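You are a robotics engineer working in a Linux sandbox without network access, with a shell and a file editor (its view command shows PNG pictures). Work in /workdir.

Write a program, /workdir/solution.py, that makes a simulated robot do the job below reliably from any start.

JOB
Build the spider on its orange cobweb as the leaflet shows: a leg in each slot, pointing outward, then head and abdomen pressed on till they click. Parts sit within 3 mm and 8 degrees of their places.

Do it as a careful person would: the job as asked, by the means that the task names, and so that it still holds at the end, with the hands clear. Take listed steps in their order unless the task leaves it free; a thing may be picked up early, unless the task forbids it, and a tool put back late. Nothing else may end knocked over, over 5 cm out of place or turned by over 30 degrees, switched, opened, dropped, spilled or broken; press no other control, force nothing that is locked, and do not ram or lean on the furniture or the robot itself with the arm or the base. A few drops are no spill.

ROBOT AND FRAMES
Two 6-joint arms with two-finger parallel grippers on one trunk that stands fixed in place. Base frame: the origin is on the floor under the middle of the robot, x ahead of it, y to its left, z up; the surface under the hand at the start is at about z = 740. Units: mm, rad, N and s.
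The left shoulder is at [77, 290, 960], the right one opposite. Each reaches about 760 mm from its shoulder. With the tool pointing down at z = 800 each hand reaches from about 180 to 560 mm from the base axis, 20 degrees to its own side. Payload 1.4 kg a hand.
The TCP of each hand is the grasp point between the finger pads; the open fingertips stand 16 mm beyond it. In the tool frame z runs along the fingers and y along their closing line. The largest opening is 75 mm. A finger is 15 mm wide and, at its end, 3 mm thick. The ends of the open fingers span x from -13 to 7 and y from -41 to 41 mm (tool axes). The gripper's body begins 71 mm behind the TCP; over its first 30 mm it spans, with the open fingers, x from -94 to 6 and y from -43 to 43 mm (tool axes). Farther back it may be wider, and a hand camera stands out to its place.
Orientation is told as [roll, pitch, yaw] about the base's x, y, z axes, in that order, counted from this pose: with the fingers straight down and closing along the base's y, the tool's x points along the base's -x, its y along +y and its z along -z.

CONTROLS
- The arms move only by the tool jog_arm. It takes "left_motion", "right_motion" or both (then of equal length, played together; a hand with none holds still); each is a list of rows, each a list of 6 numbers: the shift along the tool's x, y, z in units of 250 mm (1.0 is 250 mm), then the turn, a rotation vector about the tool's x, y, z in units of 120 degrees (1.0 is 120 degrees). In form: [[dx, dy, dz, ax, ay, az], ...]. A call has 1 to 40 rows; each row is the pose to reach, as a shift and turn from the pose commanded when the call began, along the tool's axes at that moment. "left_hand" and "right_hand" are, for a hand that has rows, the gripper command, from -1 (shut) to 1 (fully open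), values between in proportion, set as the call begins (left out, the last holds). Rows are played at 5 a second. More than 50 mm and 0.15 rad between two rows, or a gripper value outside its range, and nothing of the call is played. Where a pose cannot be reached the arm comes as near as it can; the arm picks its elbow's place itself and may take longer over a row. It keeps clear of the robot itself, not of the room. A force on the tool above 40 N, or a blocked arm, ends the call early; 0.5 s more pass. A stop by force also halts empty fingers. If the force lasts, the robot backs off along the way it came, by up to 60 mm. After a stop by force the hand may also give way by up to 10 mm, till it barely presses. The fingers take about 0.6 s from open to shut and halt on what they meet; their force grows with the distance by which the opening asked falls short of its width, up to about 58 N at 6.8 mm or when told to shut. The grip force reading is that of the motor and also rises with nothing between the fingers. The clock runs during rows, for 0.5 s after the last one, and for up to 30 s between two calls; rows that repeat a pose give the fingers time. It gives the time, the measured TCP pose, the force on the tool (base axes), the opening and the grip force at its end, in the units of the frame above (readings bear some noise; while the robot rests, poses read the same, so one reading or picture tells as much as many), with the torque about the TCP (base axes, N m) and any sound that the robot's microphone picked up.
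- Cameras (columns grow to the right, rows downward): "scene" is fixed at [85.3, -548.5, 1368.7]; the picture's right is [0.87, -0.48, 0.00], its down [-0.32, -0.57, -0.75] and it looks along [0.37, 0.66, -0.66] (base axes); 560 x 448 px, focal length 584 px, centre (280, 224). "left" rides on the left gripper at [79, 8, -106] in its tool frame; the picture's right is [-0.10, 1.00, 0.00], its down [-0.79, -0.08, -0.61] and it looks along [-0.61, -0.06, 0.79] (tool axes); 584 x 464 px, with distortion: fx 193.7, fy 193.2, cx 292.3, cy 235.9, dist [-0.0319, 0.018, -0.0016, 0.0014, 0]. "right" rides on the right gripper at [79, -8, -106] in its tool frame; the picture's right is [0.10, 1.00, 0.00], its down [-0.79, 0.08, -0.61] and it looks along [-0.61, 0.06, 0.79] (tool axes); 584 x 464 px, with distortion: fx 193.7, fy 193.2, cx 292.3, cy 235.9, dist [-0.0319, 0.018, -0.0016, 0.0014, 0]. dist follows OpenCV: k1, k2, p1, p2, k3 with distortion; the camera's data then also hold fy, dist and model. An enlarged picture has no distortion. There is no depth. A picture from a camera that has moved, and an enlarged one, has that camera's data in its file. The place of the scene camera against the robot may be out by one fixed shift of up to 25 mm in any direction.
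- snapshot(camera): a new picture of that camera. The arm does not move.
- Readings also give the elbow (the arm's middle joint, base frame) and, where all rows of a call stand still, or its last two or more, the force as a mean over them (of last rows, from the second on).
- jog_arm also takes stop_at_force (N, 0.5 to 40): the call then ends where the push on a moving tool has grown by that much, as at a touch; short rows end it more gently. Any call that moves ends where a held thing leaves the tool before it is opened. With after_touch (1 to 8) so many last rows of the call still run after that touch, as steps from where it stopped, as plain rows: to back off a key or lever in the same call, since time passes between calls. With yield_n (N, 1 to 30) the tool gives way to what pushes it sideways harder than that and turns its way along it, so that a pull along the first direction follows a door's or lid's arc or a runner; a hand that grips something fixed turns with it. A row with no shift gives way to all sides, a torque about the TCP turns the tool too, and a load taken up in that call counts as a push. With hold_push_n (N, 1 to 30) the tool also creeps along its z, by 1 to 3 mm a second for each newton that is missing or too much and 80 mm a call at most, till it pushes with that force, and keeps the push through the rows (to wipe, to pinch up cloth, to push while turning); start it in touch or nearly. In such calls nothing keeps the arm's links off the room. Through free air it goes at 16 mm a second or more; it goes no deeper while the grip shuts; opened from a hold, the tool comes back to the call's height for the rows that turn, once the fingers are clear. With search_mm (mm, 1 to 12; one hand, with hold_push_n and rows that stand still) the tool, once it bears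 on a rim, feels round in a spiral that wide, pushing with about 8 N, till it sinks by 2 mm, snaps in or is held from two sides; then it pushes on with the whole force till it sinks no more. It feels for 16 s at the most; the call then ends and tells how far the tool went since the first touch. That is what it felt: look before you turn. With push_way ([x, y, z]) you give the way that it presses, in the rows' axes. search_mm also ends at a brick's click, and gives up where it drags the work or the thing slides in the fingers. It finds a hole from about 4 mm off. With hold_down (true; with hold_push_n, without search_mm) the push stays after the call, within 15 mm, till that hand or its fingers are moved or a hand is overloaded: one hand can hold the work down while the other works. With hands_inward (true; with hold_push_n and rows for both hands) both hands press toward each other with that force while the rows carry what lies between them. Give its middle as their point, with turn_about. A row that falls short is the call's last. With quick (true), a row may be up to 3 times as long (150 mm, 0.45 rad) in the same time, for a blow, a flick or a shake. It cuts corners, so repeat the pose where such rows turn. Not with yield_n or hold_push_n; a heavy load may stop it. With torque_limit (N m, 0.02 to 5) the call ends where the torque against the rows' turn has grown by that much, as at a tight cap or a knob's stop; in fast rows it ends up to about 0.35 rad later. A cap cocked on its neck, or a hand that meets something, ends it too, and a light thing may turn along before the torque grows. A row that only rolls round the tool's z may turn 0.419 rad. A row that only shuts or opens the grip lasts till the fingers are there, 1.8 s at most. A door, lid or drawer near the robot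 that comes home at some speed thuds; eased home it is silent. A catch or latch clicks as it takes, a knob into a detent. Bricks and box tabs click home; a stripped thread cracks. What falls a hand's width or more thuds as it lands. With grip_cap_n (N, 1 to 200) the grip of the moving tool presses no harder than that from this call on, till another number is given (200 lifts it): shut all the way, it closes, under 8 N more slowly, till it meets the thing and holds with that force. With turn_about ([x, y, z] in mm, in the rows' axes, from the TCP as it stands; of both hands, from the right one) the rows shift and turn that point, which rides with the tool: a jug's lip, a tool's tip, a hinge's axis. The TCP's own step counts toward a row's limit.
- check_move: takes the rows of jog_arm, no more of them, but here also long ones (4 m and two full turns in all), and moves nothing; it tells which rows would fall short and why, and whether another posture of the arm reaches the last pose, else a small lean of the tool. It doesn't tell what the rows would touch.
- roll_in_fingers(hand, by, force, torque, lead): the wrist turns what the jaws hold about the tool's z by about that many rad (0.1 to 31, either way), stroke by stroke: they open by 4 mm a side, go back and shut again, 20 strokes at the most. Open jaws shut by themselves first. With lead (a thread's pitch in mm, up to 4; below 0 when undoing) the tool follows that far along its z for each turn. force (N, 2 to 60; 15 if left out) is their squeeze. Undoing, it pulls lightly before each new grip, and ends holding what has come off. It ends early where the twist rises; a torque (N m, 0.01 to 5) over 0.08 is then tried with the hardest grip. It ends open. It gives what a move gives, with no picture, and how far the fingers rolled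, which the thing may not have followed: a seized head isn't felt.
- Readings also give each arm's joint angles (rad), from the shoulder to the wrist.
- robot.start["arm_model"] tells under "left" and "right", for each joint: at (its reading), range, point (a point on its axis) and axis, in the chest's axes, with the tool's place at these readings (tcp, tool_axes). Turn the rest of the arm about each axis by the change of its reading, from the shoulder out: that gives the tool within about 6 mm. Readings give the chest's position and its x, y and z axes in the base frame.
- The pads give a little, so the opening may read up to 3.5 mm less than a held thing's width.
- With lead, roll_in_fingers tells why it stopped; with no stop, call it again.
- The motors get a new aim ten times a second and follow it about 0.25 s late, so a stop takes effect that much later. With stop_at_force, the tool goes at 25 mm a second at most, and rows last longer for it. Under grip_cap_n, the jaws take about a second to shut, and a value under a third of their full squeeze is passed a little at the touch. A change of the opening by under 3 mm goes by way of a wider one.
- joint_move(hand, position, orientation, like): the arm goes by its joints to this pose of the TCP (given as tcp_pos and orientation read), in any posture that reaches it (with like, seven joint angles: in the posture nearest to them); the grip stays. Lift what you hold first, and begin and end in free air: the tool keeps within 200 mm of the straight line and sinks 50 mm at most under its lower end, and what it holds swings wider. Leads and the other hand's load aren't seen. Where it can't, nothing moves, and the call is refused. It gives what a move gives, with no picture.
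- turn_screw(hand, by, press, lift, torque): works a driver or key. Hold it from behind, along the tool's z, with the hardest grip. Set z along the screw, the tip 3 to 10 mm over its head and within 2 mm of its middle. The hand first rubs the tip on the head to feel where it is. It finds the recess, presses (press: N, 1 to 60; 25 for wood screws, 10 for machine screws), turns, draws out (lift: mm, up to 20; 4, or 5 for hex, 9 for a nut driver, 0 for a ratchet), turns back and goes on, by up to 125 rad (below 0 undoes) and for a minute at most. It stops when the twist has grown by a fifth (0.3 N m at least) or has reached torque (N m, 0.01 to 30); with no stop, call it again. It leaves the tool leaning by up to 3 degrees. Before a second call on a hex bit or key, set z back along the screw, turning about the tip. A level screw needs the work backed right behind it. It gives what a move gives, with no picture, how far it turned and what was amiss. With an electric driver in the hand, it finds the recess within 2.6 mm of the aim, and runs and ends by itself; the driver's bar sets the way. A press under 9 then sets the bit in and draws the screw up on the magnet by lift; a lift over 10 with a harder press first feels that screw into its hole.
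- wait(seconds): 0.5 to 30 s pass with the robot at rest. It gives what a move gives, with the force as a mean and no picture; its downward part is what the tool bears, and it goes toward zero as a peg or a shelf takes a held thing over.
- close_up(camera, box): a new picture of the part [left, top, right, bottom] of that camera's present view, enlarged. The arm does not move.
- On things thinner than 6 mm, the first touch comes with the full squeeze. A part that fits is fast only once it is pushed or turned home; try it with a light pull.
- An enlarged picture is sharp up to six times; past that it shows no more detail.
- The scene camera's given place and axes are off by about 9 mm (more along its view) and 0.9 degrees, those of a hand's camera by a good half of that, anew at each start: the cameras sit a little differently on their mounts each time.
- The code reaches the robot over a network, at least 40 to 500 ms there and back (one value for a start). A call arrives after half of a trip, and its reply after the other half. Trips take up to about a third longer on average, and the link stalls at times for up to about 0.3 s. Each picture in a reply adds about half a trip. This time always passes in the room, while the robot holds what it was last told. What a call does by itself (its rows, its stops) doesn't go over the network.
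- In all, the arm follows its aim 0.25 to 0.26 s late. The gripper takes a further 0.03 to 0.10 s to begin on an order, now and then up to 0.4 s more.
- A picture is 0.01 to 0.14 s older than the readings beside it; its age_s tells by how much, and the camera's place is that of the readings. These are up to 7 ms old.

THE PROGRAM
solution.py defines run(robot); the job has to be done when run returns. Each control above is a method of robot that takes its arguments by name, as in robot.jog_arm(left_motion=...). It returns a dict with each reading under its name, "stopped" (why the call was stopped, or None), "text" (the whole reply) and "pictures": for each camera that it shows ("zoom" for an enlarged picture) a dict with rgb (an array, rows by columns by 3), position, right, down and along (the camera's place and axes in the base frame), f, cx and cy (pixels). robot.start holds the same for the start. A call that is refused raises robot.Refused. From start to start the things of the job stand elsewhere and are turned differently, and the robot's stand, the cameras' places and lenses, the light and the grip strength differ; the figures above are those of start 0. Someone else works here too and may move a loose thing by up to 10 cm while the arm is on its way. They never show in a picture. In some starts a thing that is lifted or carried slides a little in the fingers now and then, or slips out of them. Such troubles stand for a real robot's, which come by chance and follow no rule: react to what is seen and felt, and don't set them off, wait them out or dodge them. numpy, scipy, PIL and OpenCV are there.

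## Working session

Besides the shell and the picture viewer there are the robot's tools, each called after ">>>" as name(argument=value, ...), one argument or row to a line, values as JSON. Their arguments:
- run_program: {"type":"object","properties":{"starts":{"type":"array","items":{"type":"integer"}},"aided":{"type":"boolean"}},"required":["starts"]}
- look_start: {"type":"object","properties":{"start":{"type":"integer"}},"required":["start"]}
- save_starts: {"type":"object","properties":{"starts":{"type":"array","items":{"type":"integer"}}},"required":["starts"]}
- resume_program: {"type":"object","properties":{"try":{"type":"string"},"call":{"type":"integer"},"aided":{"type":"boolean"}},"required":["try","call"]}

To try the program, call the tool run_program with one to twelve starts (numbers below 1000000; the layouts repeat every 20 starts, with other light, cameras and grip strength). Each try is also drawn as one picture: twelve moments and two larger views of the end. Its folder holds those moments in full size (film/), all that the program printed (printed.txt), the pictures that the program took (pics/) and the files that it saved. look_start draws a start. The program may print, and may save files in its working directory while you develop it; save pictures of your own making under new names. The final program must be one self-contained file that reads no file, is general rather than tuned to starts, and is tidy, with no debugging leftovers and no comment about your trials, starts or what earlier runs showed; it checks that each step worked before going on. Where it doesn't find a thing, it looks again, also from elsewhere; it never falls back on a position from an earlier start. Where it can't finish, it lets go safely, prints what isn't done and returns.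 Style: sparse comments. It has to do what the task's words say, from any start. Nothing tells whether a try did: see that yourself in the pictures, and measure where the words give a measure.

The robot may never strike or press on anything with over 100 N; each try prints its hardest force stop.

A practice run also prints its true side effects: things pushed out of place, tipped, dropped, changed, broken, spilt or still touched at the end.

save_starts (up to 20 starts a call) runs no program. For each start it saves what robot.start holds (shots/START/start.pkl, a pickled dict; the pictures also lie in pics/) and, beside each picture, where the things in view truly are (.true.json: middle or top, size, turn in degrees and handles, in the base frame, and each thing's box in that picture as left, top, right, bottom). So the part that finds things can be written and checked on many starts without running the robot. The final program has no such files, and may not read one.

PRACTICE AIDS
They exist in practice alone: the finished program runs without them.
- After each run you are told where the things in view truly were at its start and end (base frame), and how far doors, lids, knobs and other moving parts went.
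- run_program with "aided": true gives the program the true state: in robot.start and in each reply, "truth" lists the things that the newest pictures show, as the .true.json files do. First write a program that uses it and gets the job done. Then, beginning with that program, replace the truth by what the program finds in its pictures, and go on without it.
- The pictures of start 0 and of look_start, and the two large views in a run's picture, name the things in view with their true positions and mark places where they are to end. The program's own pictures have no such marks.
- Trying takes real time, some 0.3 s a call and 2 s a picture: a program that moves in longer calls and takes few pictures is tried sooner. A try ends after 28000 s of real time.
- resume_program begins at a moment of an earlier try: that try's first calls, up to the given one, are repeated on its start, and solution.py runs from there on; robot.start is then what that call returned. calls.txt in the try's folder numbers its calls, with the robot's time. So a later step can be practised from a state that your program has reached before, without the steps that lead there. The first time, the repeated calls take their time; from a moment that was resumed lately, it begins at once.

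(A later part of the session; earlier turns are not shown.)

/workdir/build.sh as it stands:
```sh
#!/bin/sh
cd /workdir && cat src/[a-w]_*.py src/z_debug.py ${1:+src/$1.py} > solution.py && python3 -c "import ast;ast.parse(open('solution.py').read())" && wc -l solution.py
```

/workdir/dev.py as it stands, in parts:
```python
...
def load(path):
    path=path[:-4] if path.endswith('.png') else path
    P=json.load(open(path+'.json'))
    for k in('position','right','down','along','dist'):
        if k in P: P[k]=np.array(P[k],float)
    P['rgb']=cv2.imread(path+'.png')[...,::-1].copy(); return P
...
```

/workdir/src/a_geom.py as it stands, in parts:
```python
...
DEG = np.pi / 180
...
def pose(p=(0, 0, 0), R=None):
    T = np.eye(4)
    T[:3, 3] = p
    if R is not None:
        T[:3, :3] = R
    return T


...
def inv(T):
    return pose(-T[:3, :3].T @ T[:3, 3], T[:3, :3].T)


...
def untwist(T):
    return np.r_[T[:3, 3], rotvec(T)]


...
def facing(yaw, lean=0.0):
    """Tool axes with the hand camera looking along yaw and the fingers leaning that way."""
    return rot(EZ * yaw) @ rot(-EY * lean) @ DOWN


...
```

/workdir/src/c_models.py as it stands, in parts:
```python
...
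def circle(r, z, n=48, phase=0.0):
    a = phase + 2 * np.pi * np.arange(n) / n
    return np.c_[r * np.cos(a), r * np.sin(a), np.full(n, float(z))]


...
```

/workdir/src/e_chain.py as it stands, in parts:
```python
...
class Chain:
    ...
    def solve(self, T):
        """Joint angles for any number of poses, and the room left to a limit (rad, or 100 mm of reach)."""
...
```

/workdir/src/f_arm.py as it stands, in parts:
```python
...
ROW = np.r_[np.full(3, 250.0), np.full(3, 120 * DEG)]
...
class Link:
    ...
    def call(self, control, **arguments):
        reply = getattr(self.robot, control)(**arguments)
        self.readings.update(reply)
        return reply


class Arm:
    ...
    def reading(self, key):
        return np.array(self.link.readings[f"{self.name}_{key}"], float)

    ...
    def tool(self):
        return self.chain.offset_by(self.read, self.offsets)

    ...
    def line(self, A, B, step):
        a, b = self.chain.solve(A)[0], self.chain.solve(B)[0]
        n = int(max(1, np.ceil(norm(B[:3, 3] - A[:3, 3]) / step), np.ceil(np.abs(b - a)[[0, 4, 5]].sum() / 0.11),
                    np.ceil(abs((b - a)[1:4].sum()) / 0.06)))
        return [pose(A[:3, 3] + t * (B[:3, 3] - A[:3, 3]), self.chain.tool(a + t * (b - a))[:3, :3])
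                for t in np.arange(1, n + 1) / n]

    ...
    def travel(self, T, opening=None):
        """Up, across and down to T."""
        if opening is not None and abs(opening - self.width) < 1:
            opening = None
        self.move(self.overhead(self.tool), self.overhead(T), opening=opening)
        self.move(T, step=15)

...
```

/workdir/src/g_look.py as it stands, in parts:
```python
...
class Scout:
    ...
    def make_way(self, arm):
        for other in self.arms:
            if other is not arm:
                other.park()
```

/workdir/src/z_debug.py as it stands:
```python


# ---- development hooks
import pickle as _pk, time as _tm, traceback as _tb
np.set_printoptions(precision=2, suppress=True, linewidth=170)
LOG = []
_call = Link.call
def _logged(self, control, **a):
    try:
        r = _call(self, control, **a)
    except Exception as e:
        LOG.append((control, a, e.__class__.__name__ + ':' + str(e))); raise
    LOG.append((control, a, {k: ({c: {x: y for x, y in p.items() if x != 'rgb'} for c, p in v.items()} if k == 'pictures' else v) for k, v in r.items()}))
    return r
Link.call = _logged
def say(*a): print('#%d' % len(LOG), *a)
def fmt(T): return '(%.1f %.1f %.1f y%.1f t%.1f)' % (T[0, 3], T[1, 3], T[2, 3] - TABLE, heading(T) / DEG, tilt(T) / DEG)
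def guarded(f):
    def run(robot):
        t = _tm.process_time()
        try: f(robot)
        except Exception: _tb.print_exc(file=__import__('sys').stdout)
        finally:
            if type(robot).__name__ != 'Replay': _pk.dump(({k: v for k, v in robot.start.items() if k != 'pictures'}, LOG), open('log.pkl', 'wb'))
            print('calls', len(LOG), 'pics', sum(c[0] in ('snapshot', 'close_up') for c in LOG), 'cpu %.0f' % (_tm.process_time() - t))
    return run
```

View /workdir/pics/a.png

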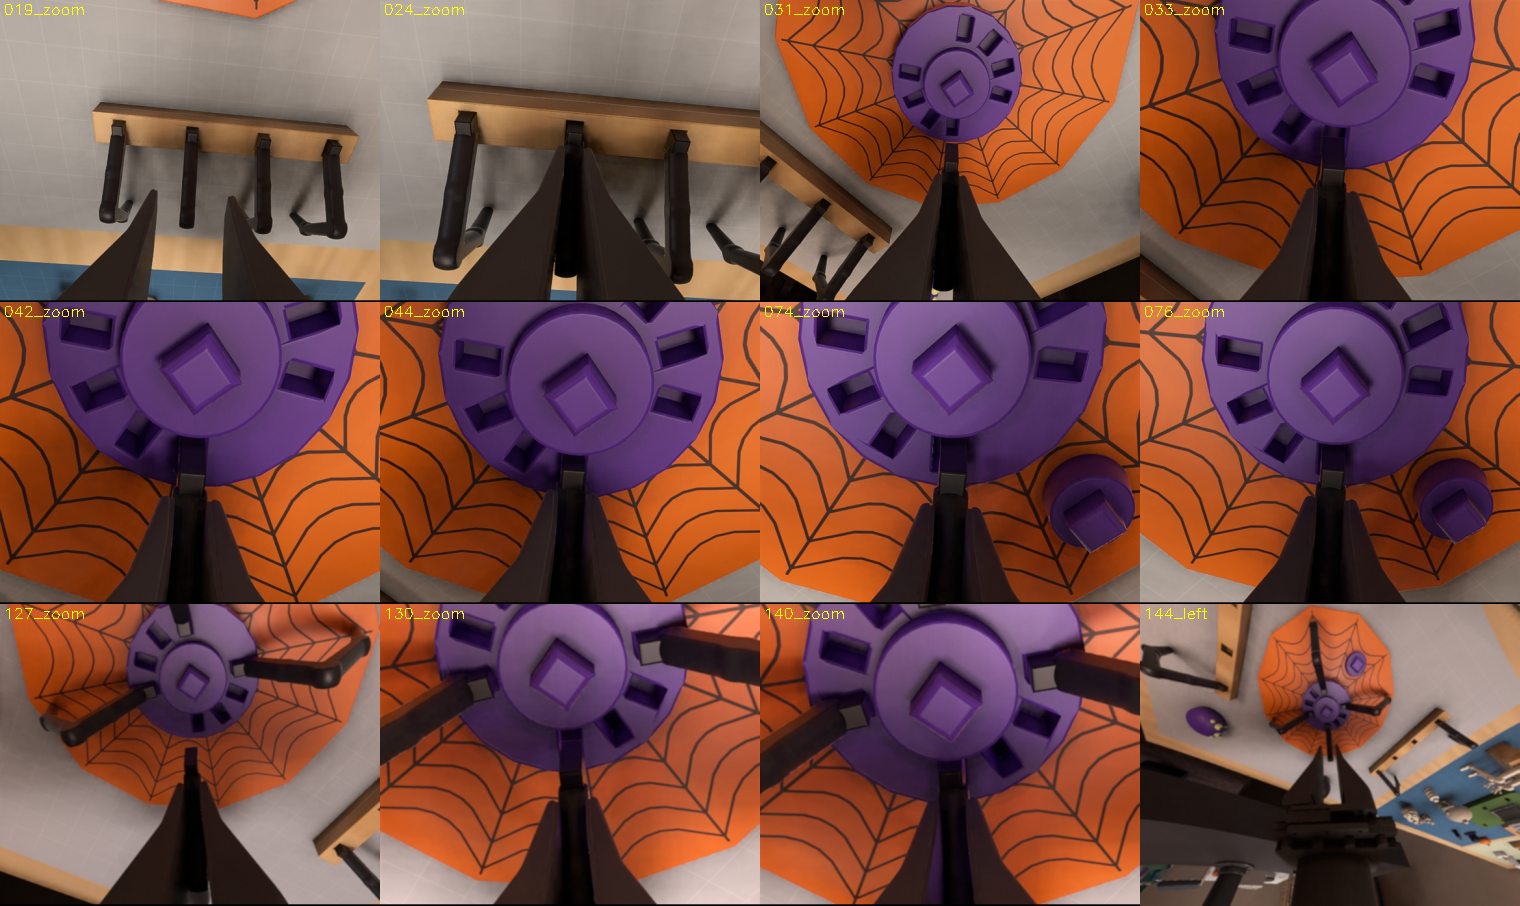

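```bash
cd /workdir && cat > src/x3.py <<'E'
@guarded
def run(robot):
    j = Scout(robot); rng = np.random.default_rng(0); out = []
    for arm in j.arms:
        j.make_way(arm)
        T0 = pose((400, 0, 850), facing(-arm.side * 60 * DEG)); arm.travel(T0)
        C = arm.read; q0 = arm.chain.solve(C)[0]; q = q0.copy()
        def go(qs, tag):
            nonlocal C
            P = [arm.chain.tool(a) for a in qs]
            j.link.call('jog_arm', **{arm.name + '_motion': [(untwist(inv(C) @ T) / ROW).tolist() for T in P]}); C = P[-1]
            out.append((arm.name, tag, qs[-1] - q0, arm.chain.solve(arm.read)[0] - q0, arm.reading('contact_force')))
        for s in [1] * 8 + [-1] * 14 + [1] * 8:
            q = q + s * 0.12 * DEG * np.array([1, 1, -1, 1, 1, 1]) * [1, 1, 1, 2, 2, 2]; go([q, q], 'step')
        for k in range(12):
            q = q0 + rng.uniform(-.4, .4, 6) * DEG
            go([q + np.array([1, 1, -1.5, 2, 2, 2]) * DEG * 0.7 * (-.75) ** i for i in range(9)] + [q], 'dither')
        for k in range(12):
            q = q0 + rng.uniform(-.4, .4, 6) * DEG
            go([q - np.array([1, 1, -1.5, -2, 2, 2]) * DEG * a for a in (.5, 1, 1, .7, .45, .25, .1, 0, 0)], 'onside')
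    _pk.dump(out, open('out.pkl', 'wb'))
E
./build.sh x3
```

```text
1175 solution.py
```

>>> run_program(
  starts=[0,12],
)

```text
start 0: the program ran to its end; ended at 195 s after 114 calls; force stops 0; side effects: none; picture: runs/010_start0/film.png
truly, at the start (base frame, mm): cobweb stand middle [388.0, -3.0, 760.0], turned -93.0 degrees; spider leg middle [338.0, 154.0, 772.0], turned 90.0 degrees; spider leg middle [380.0, 154.0, 772.0], turned 90.0 degrees; spider leg middle [422.0, 154.0, 772.0], turned 90.0 degrees; spider leg middle [464.0, 154.0, 772.0], turned 90.0 degrees; spider leg middle [338.0, -190.0, 772.0], turned -90.0 degrees; spider leg middle [380.0, -190.0, 772.0], turned -90.0 degrees; spider leg middle [422.0, -190.0, 772.0], turned -90.0 degrees; spider leg middle [464.0, -190.0, 772.0], turned -90.0 degrees; spider head middle [263.0, 145.0, 753.0], turned 0.0 degrees; spider abdomen middle [223.0, -85.0, 761.0], turned 91.0 degrees; backbone middle [351.0, -338.0, 758.0], turned -70.0 degrees; leg bone middle [464.0, -331.0, 767.0], turned 180.0 degrees; ribcage middle [271.0, -358.0, 765.0], turned -98.0 degrees; leg bone middle [464.0, -369.0, 767.0], turned 180.0 degrees; grinning skull middle [352.0, -428.0, 773.0], turned -105.0 degrees
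truly, at the end (base frame, mm): cobweb stand middle [388.0, -3.0, 760.0], turned -93.0 degrees; spider leg middle [338.0, 154.0, 772.0], turned 90.0 degrees; spider leg middle [380.0, 154.0, 772.0], turned 90.0 degrees; spider leg middle [422.0, 154.0, 772.0], turned 90.0 degrees; spider leg middle [464.0, 154.0, 772.0], turned 90.0 degrees; spider leg middle [338.0, -190.0, 772.0], turned -90.0 degrees; spider leg middle [380.0, -190.0, 772.0], turned -90.0 degrees; spider leg middle [422.0, -190.0, 772.0], turned -90.0 degrees; spider leg middle [464.0, -190.0, 772.0], turned -90.0 degrees; spider head middle [263.0, 145.0, 753.0], turned 0.0 degrees; spider abdomen middle [223.0, -85.0, 761.0], turned 91.0 degrees; leaflet middle [657.0, -52.0, 873.0], turned -81.0 degrees; leg bone middle [464.0, -331.0, 767.0], turned 180.0 degrees; backbone middle [351.0, -338.0, 758.0], turned -70.0 degrees; leg bone middle [464.0, -369.0, 767.0], turned 180.0 degrees; ribcage middle [271.0, -358.0, 765.0], turned -98.0 degrees
calls 114 pics 0 cpu 1

start 12: the program ran to its end; ended at 241 s after 114 calls; force stops 0; side effects: none; picture: runs/010_start12/film.png
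truly, at the start (base frame, mm): cobweb stand middle [370.0, 23.0, 760.0], turned -91.0 degrees; spider leg middle [288.0, 204.0, 772.0], turned 90.0 degrees; spider leg middle [330.0, 204.0, 772.0], turned 90.0 degrees; spider leg middle [372.0, 204.0, 772.0], turned 90.0 degrees; spider leg middle [414.0, 204.0, 772.0], turned 90.0 degrees; spider leg middle [288.0, -140.0, 772.0], turned -90.0 degrees; spider leg middle [330.0, -140.0, 772.0], turned -90.0 degrees; spider leg middle [372.0, -140.0, 772.0], turned -90.0 degrees; spider leg middle [414.0, -140.0, 772.0], turned -90.0 degrees; spider head middle [481.0, 189.0, 753.0], turned -124.0 degrees; spider abdomen middle [498.0, -206.0, 761.0], turned -17.0 degrees; backbone middle [301.0, -288.0, 758.0], turned -70.0 degrees; leg bone middle [414.0, -281.0, 767.0], turned 180.0 degrees; ribcage middle [221.0, -308.0, 765.0], turned -98.0 degrees; leg bone middle [414.0, -319.0, 767.0], turned 180.0 degrees; grinning skull middle [302.0, -378.0, 773.0], turned -105.0 degrees
truly, at the end (base frame, mm): cobweb stand middle [370.0, 23.0, 760.0], turned -91.0 degrees; spider leg middle [288.0, 204.0, 772.0], turned 90.0 degrees; spider leg middle [330.0, 204.0, 772.0], turned 90.0 degrees; spider leg middle [372.0, 204.0, 772.0], turned 90.0 degrees; spider leg middle [414.0, 204.0, 772.0], turned 90.0 degrees; spider leg middle [288.0, -140.0, 772.0], turned -90.0 degrees; spider leg middle [330.0, -140.0, 772.0], turned -90.0 degrees; spider leg middle [372.0, -140.0, 772.0], turned -90.0 degrees; spider leg middle [414.0, -140.0, 772.0], turned -90.0 degrees; spider head middle [481.0, 189.0, 753.0], turned -124.0 degrees; spider abdomen middle [498.0, -206.0, 761.0], turned -17.0 degrees; leaflet middle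 [663.0, 18.0, 873.0], turned -92.0 degrees; leg bone middle [414.0, -281.0, 767.0], turned 180.0 degrees; backbone middle [301.0, -288.0, 758.0], turned -70.0 degrees; leg bone middle [414.0, -319.0, 767.0], turned 180.0 degrees; arm bone middle [415.0, -357.0, 768.0], turned 180.0 degrees
calls 114 pics 0 cpu 1
```

```bash
cd /workdir && cat > p1.py <<'E'
import pickle,numpy as np,glob,sys
import matplotlib;matplotlib.use('Agg');import matplotlib.pyplot as plt
f,ax=plt.subplots(4,6,figsize=(18,10));r=0
for d in sorted(glob.glob('runs/010_*')):
    O=pickle.load(open(d+'/out.pkl','rb'))
    for h in('left','right'):
        for tag,st in(('step','k.-'),('dither','ro'),('onside','b+')):
            c=np.degrees([o[2] for o in O if o[:2]==(h,tag)]);a=np.degrees([o[3] for o in O if o[:2]==(h,tag)])
            for j in range(6): ax[r,j].plot(c[:,j],a[:,j],st,ms=4)
            if tag!='step': print(d,h,tag,(a-c).mean(0).round(2),(a-c).std(0).round(3))
        r+=1
plt.tight_layout();plt.savefig('pics/a.png',dpi=80)
E
python3 p1.py
```

```text
Traceback (most recent call last):
  File "/workdir/p1.py", line 2, in <module>
    import matplotlib;matplotlib.use('Agg');import matplotlib.pyplot as plt
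    ^^^^^^^^^^^^^^^^^
ModuleNotFoundError: No module named 'matplotlib'
```

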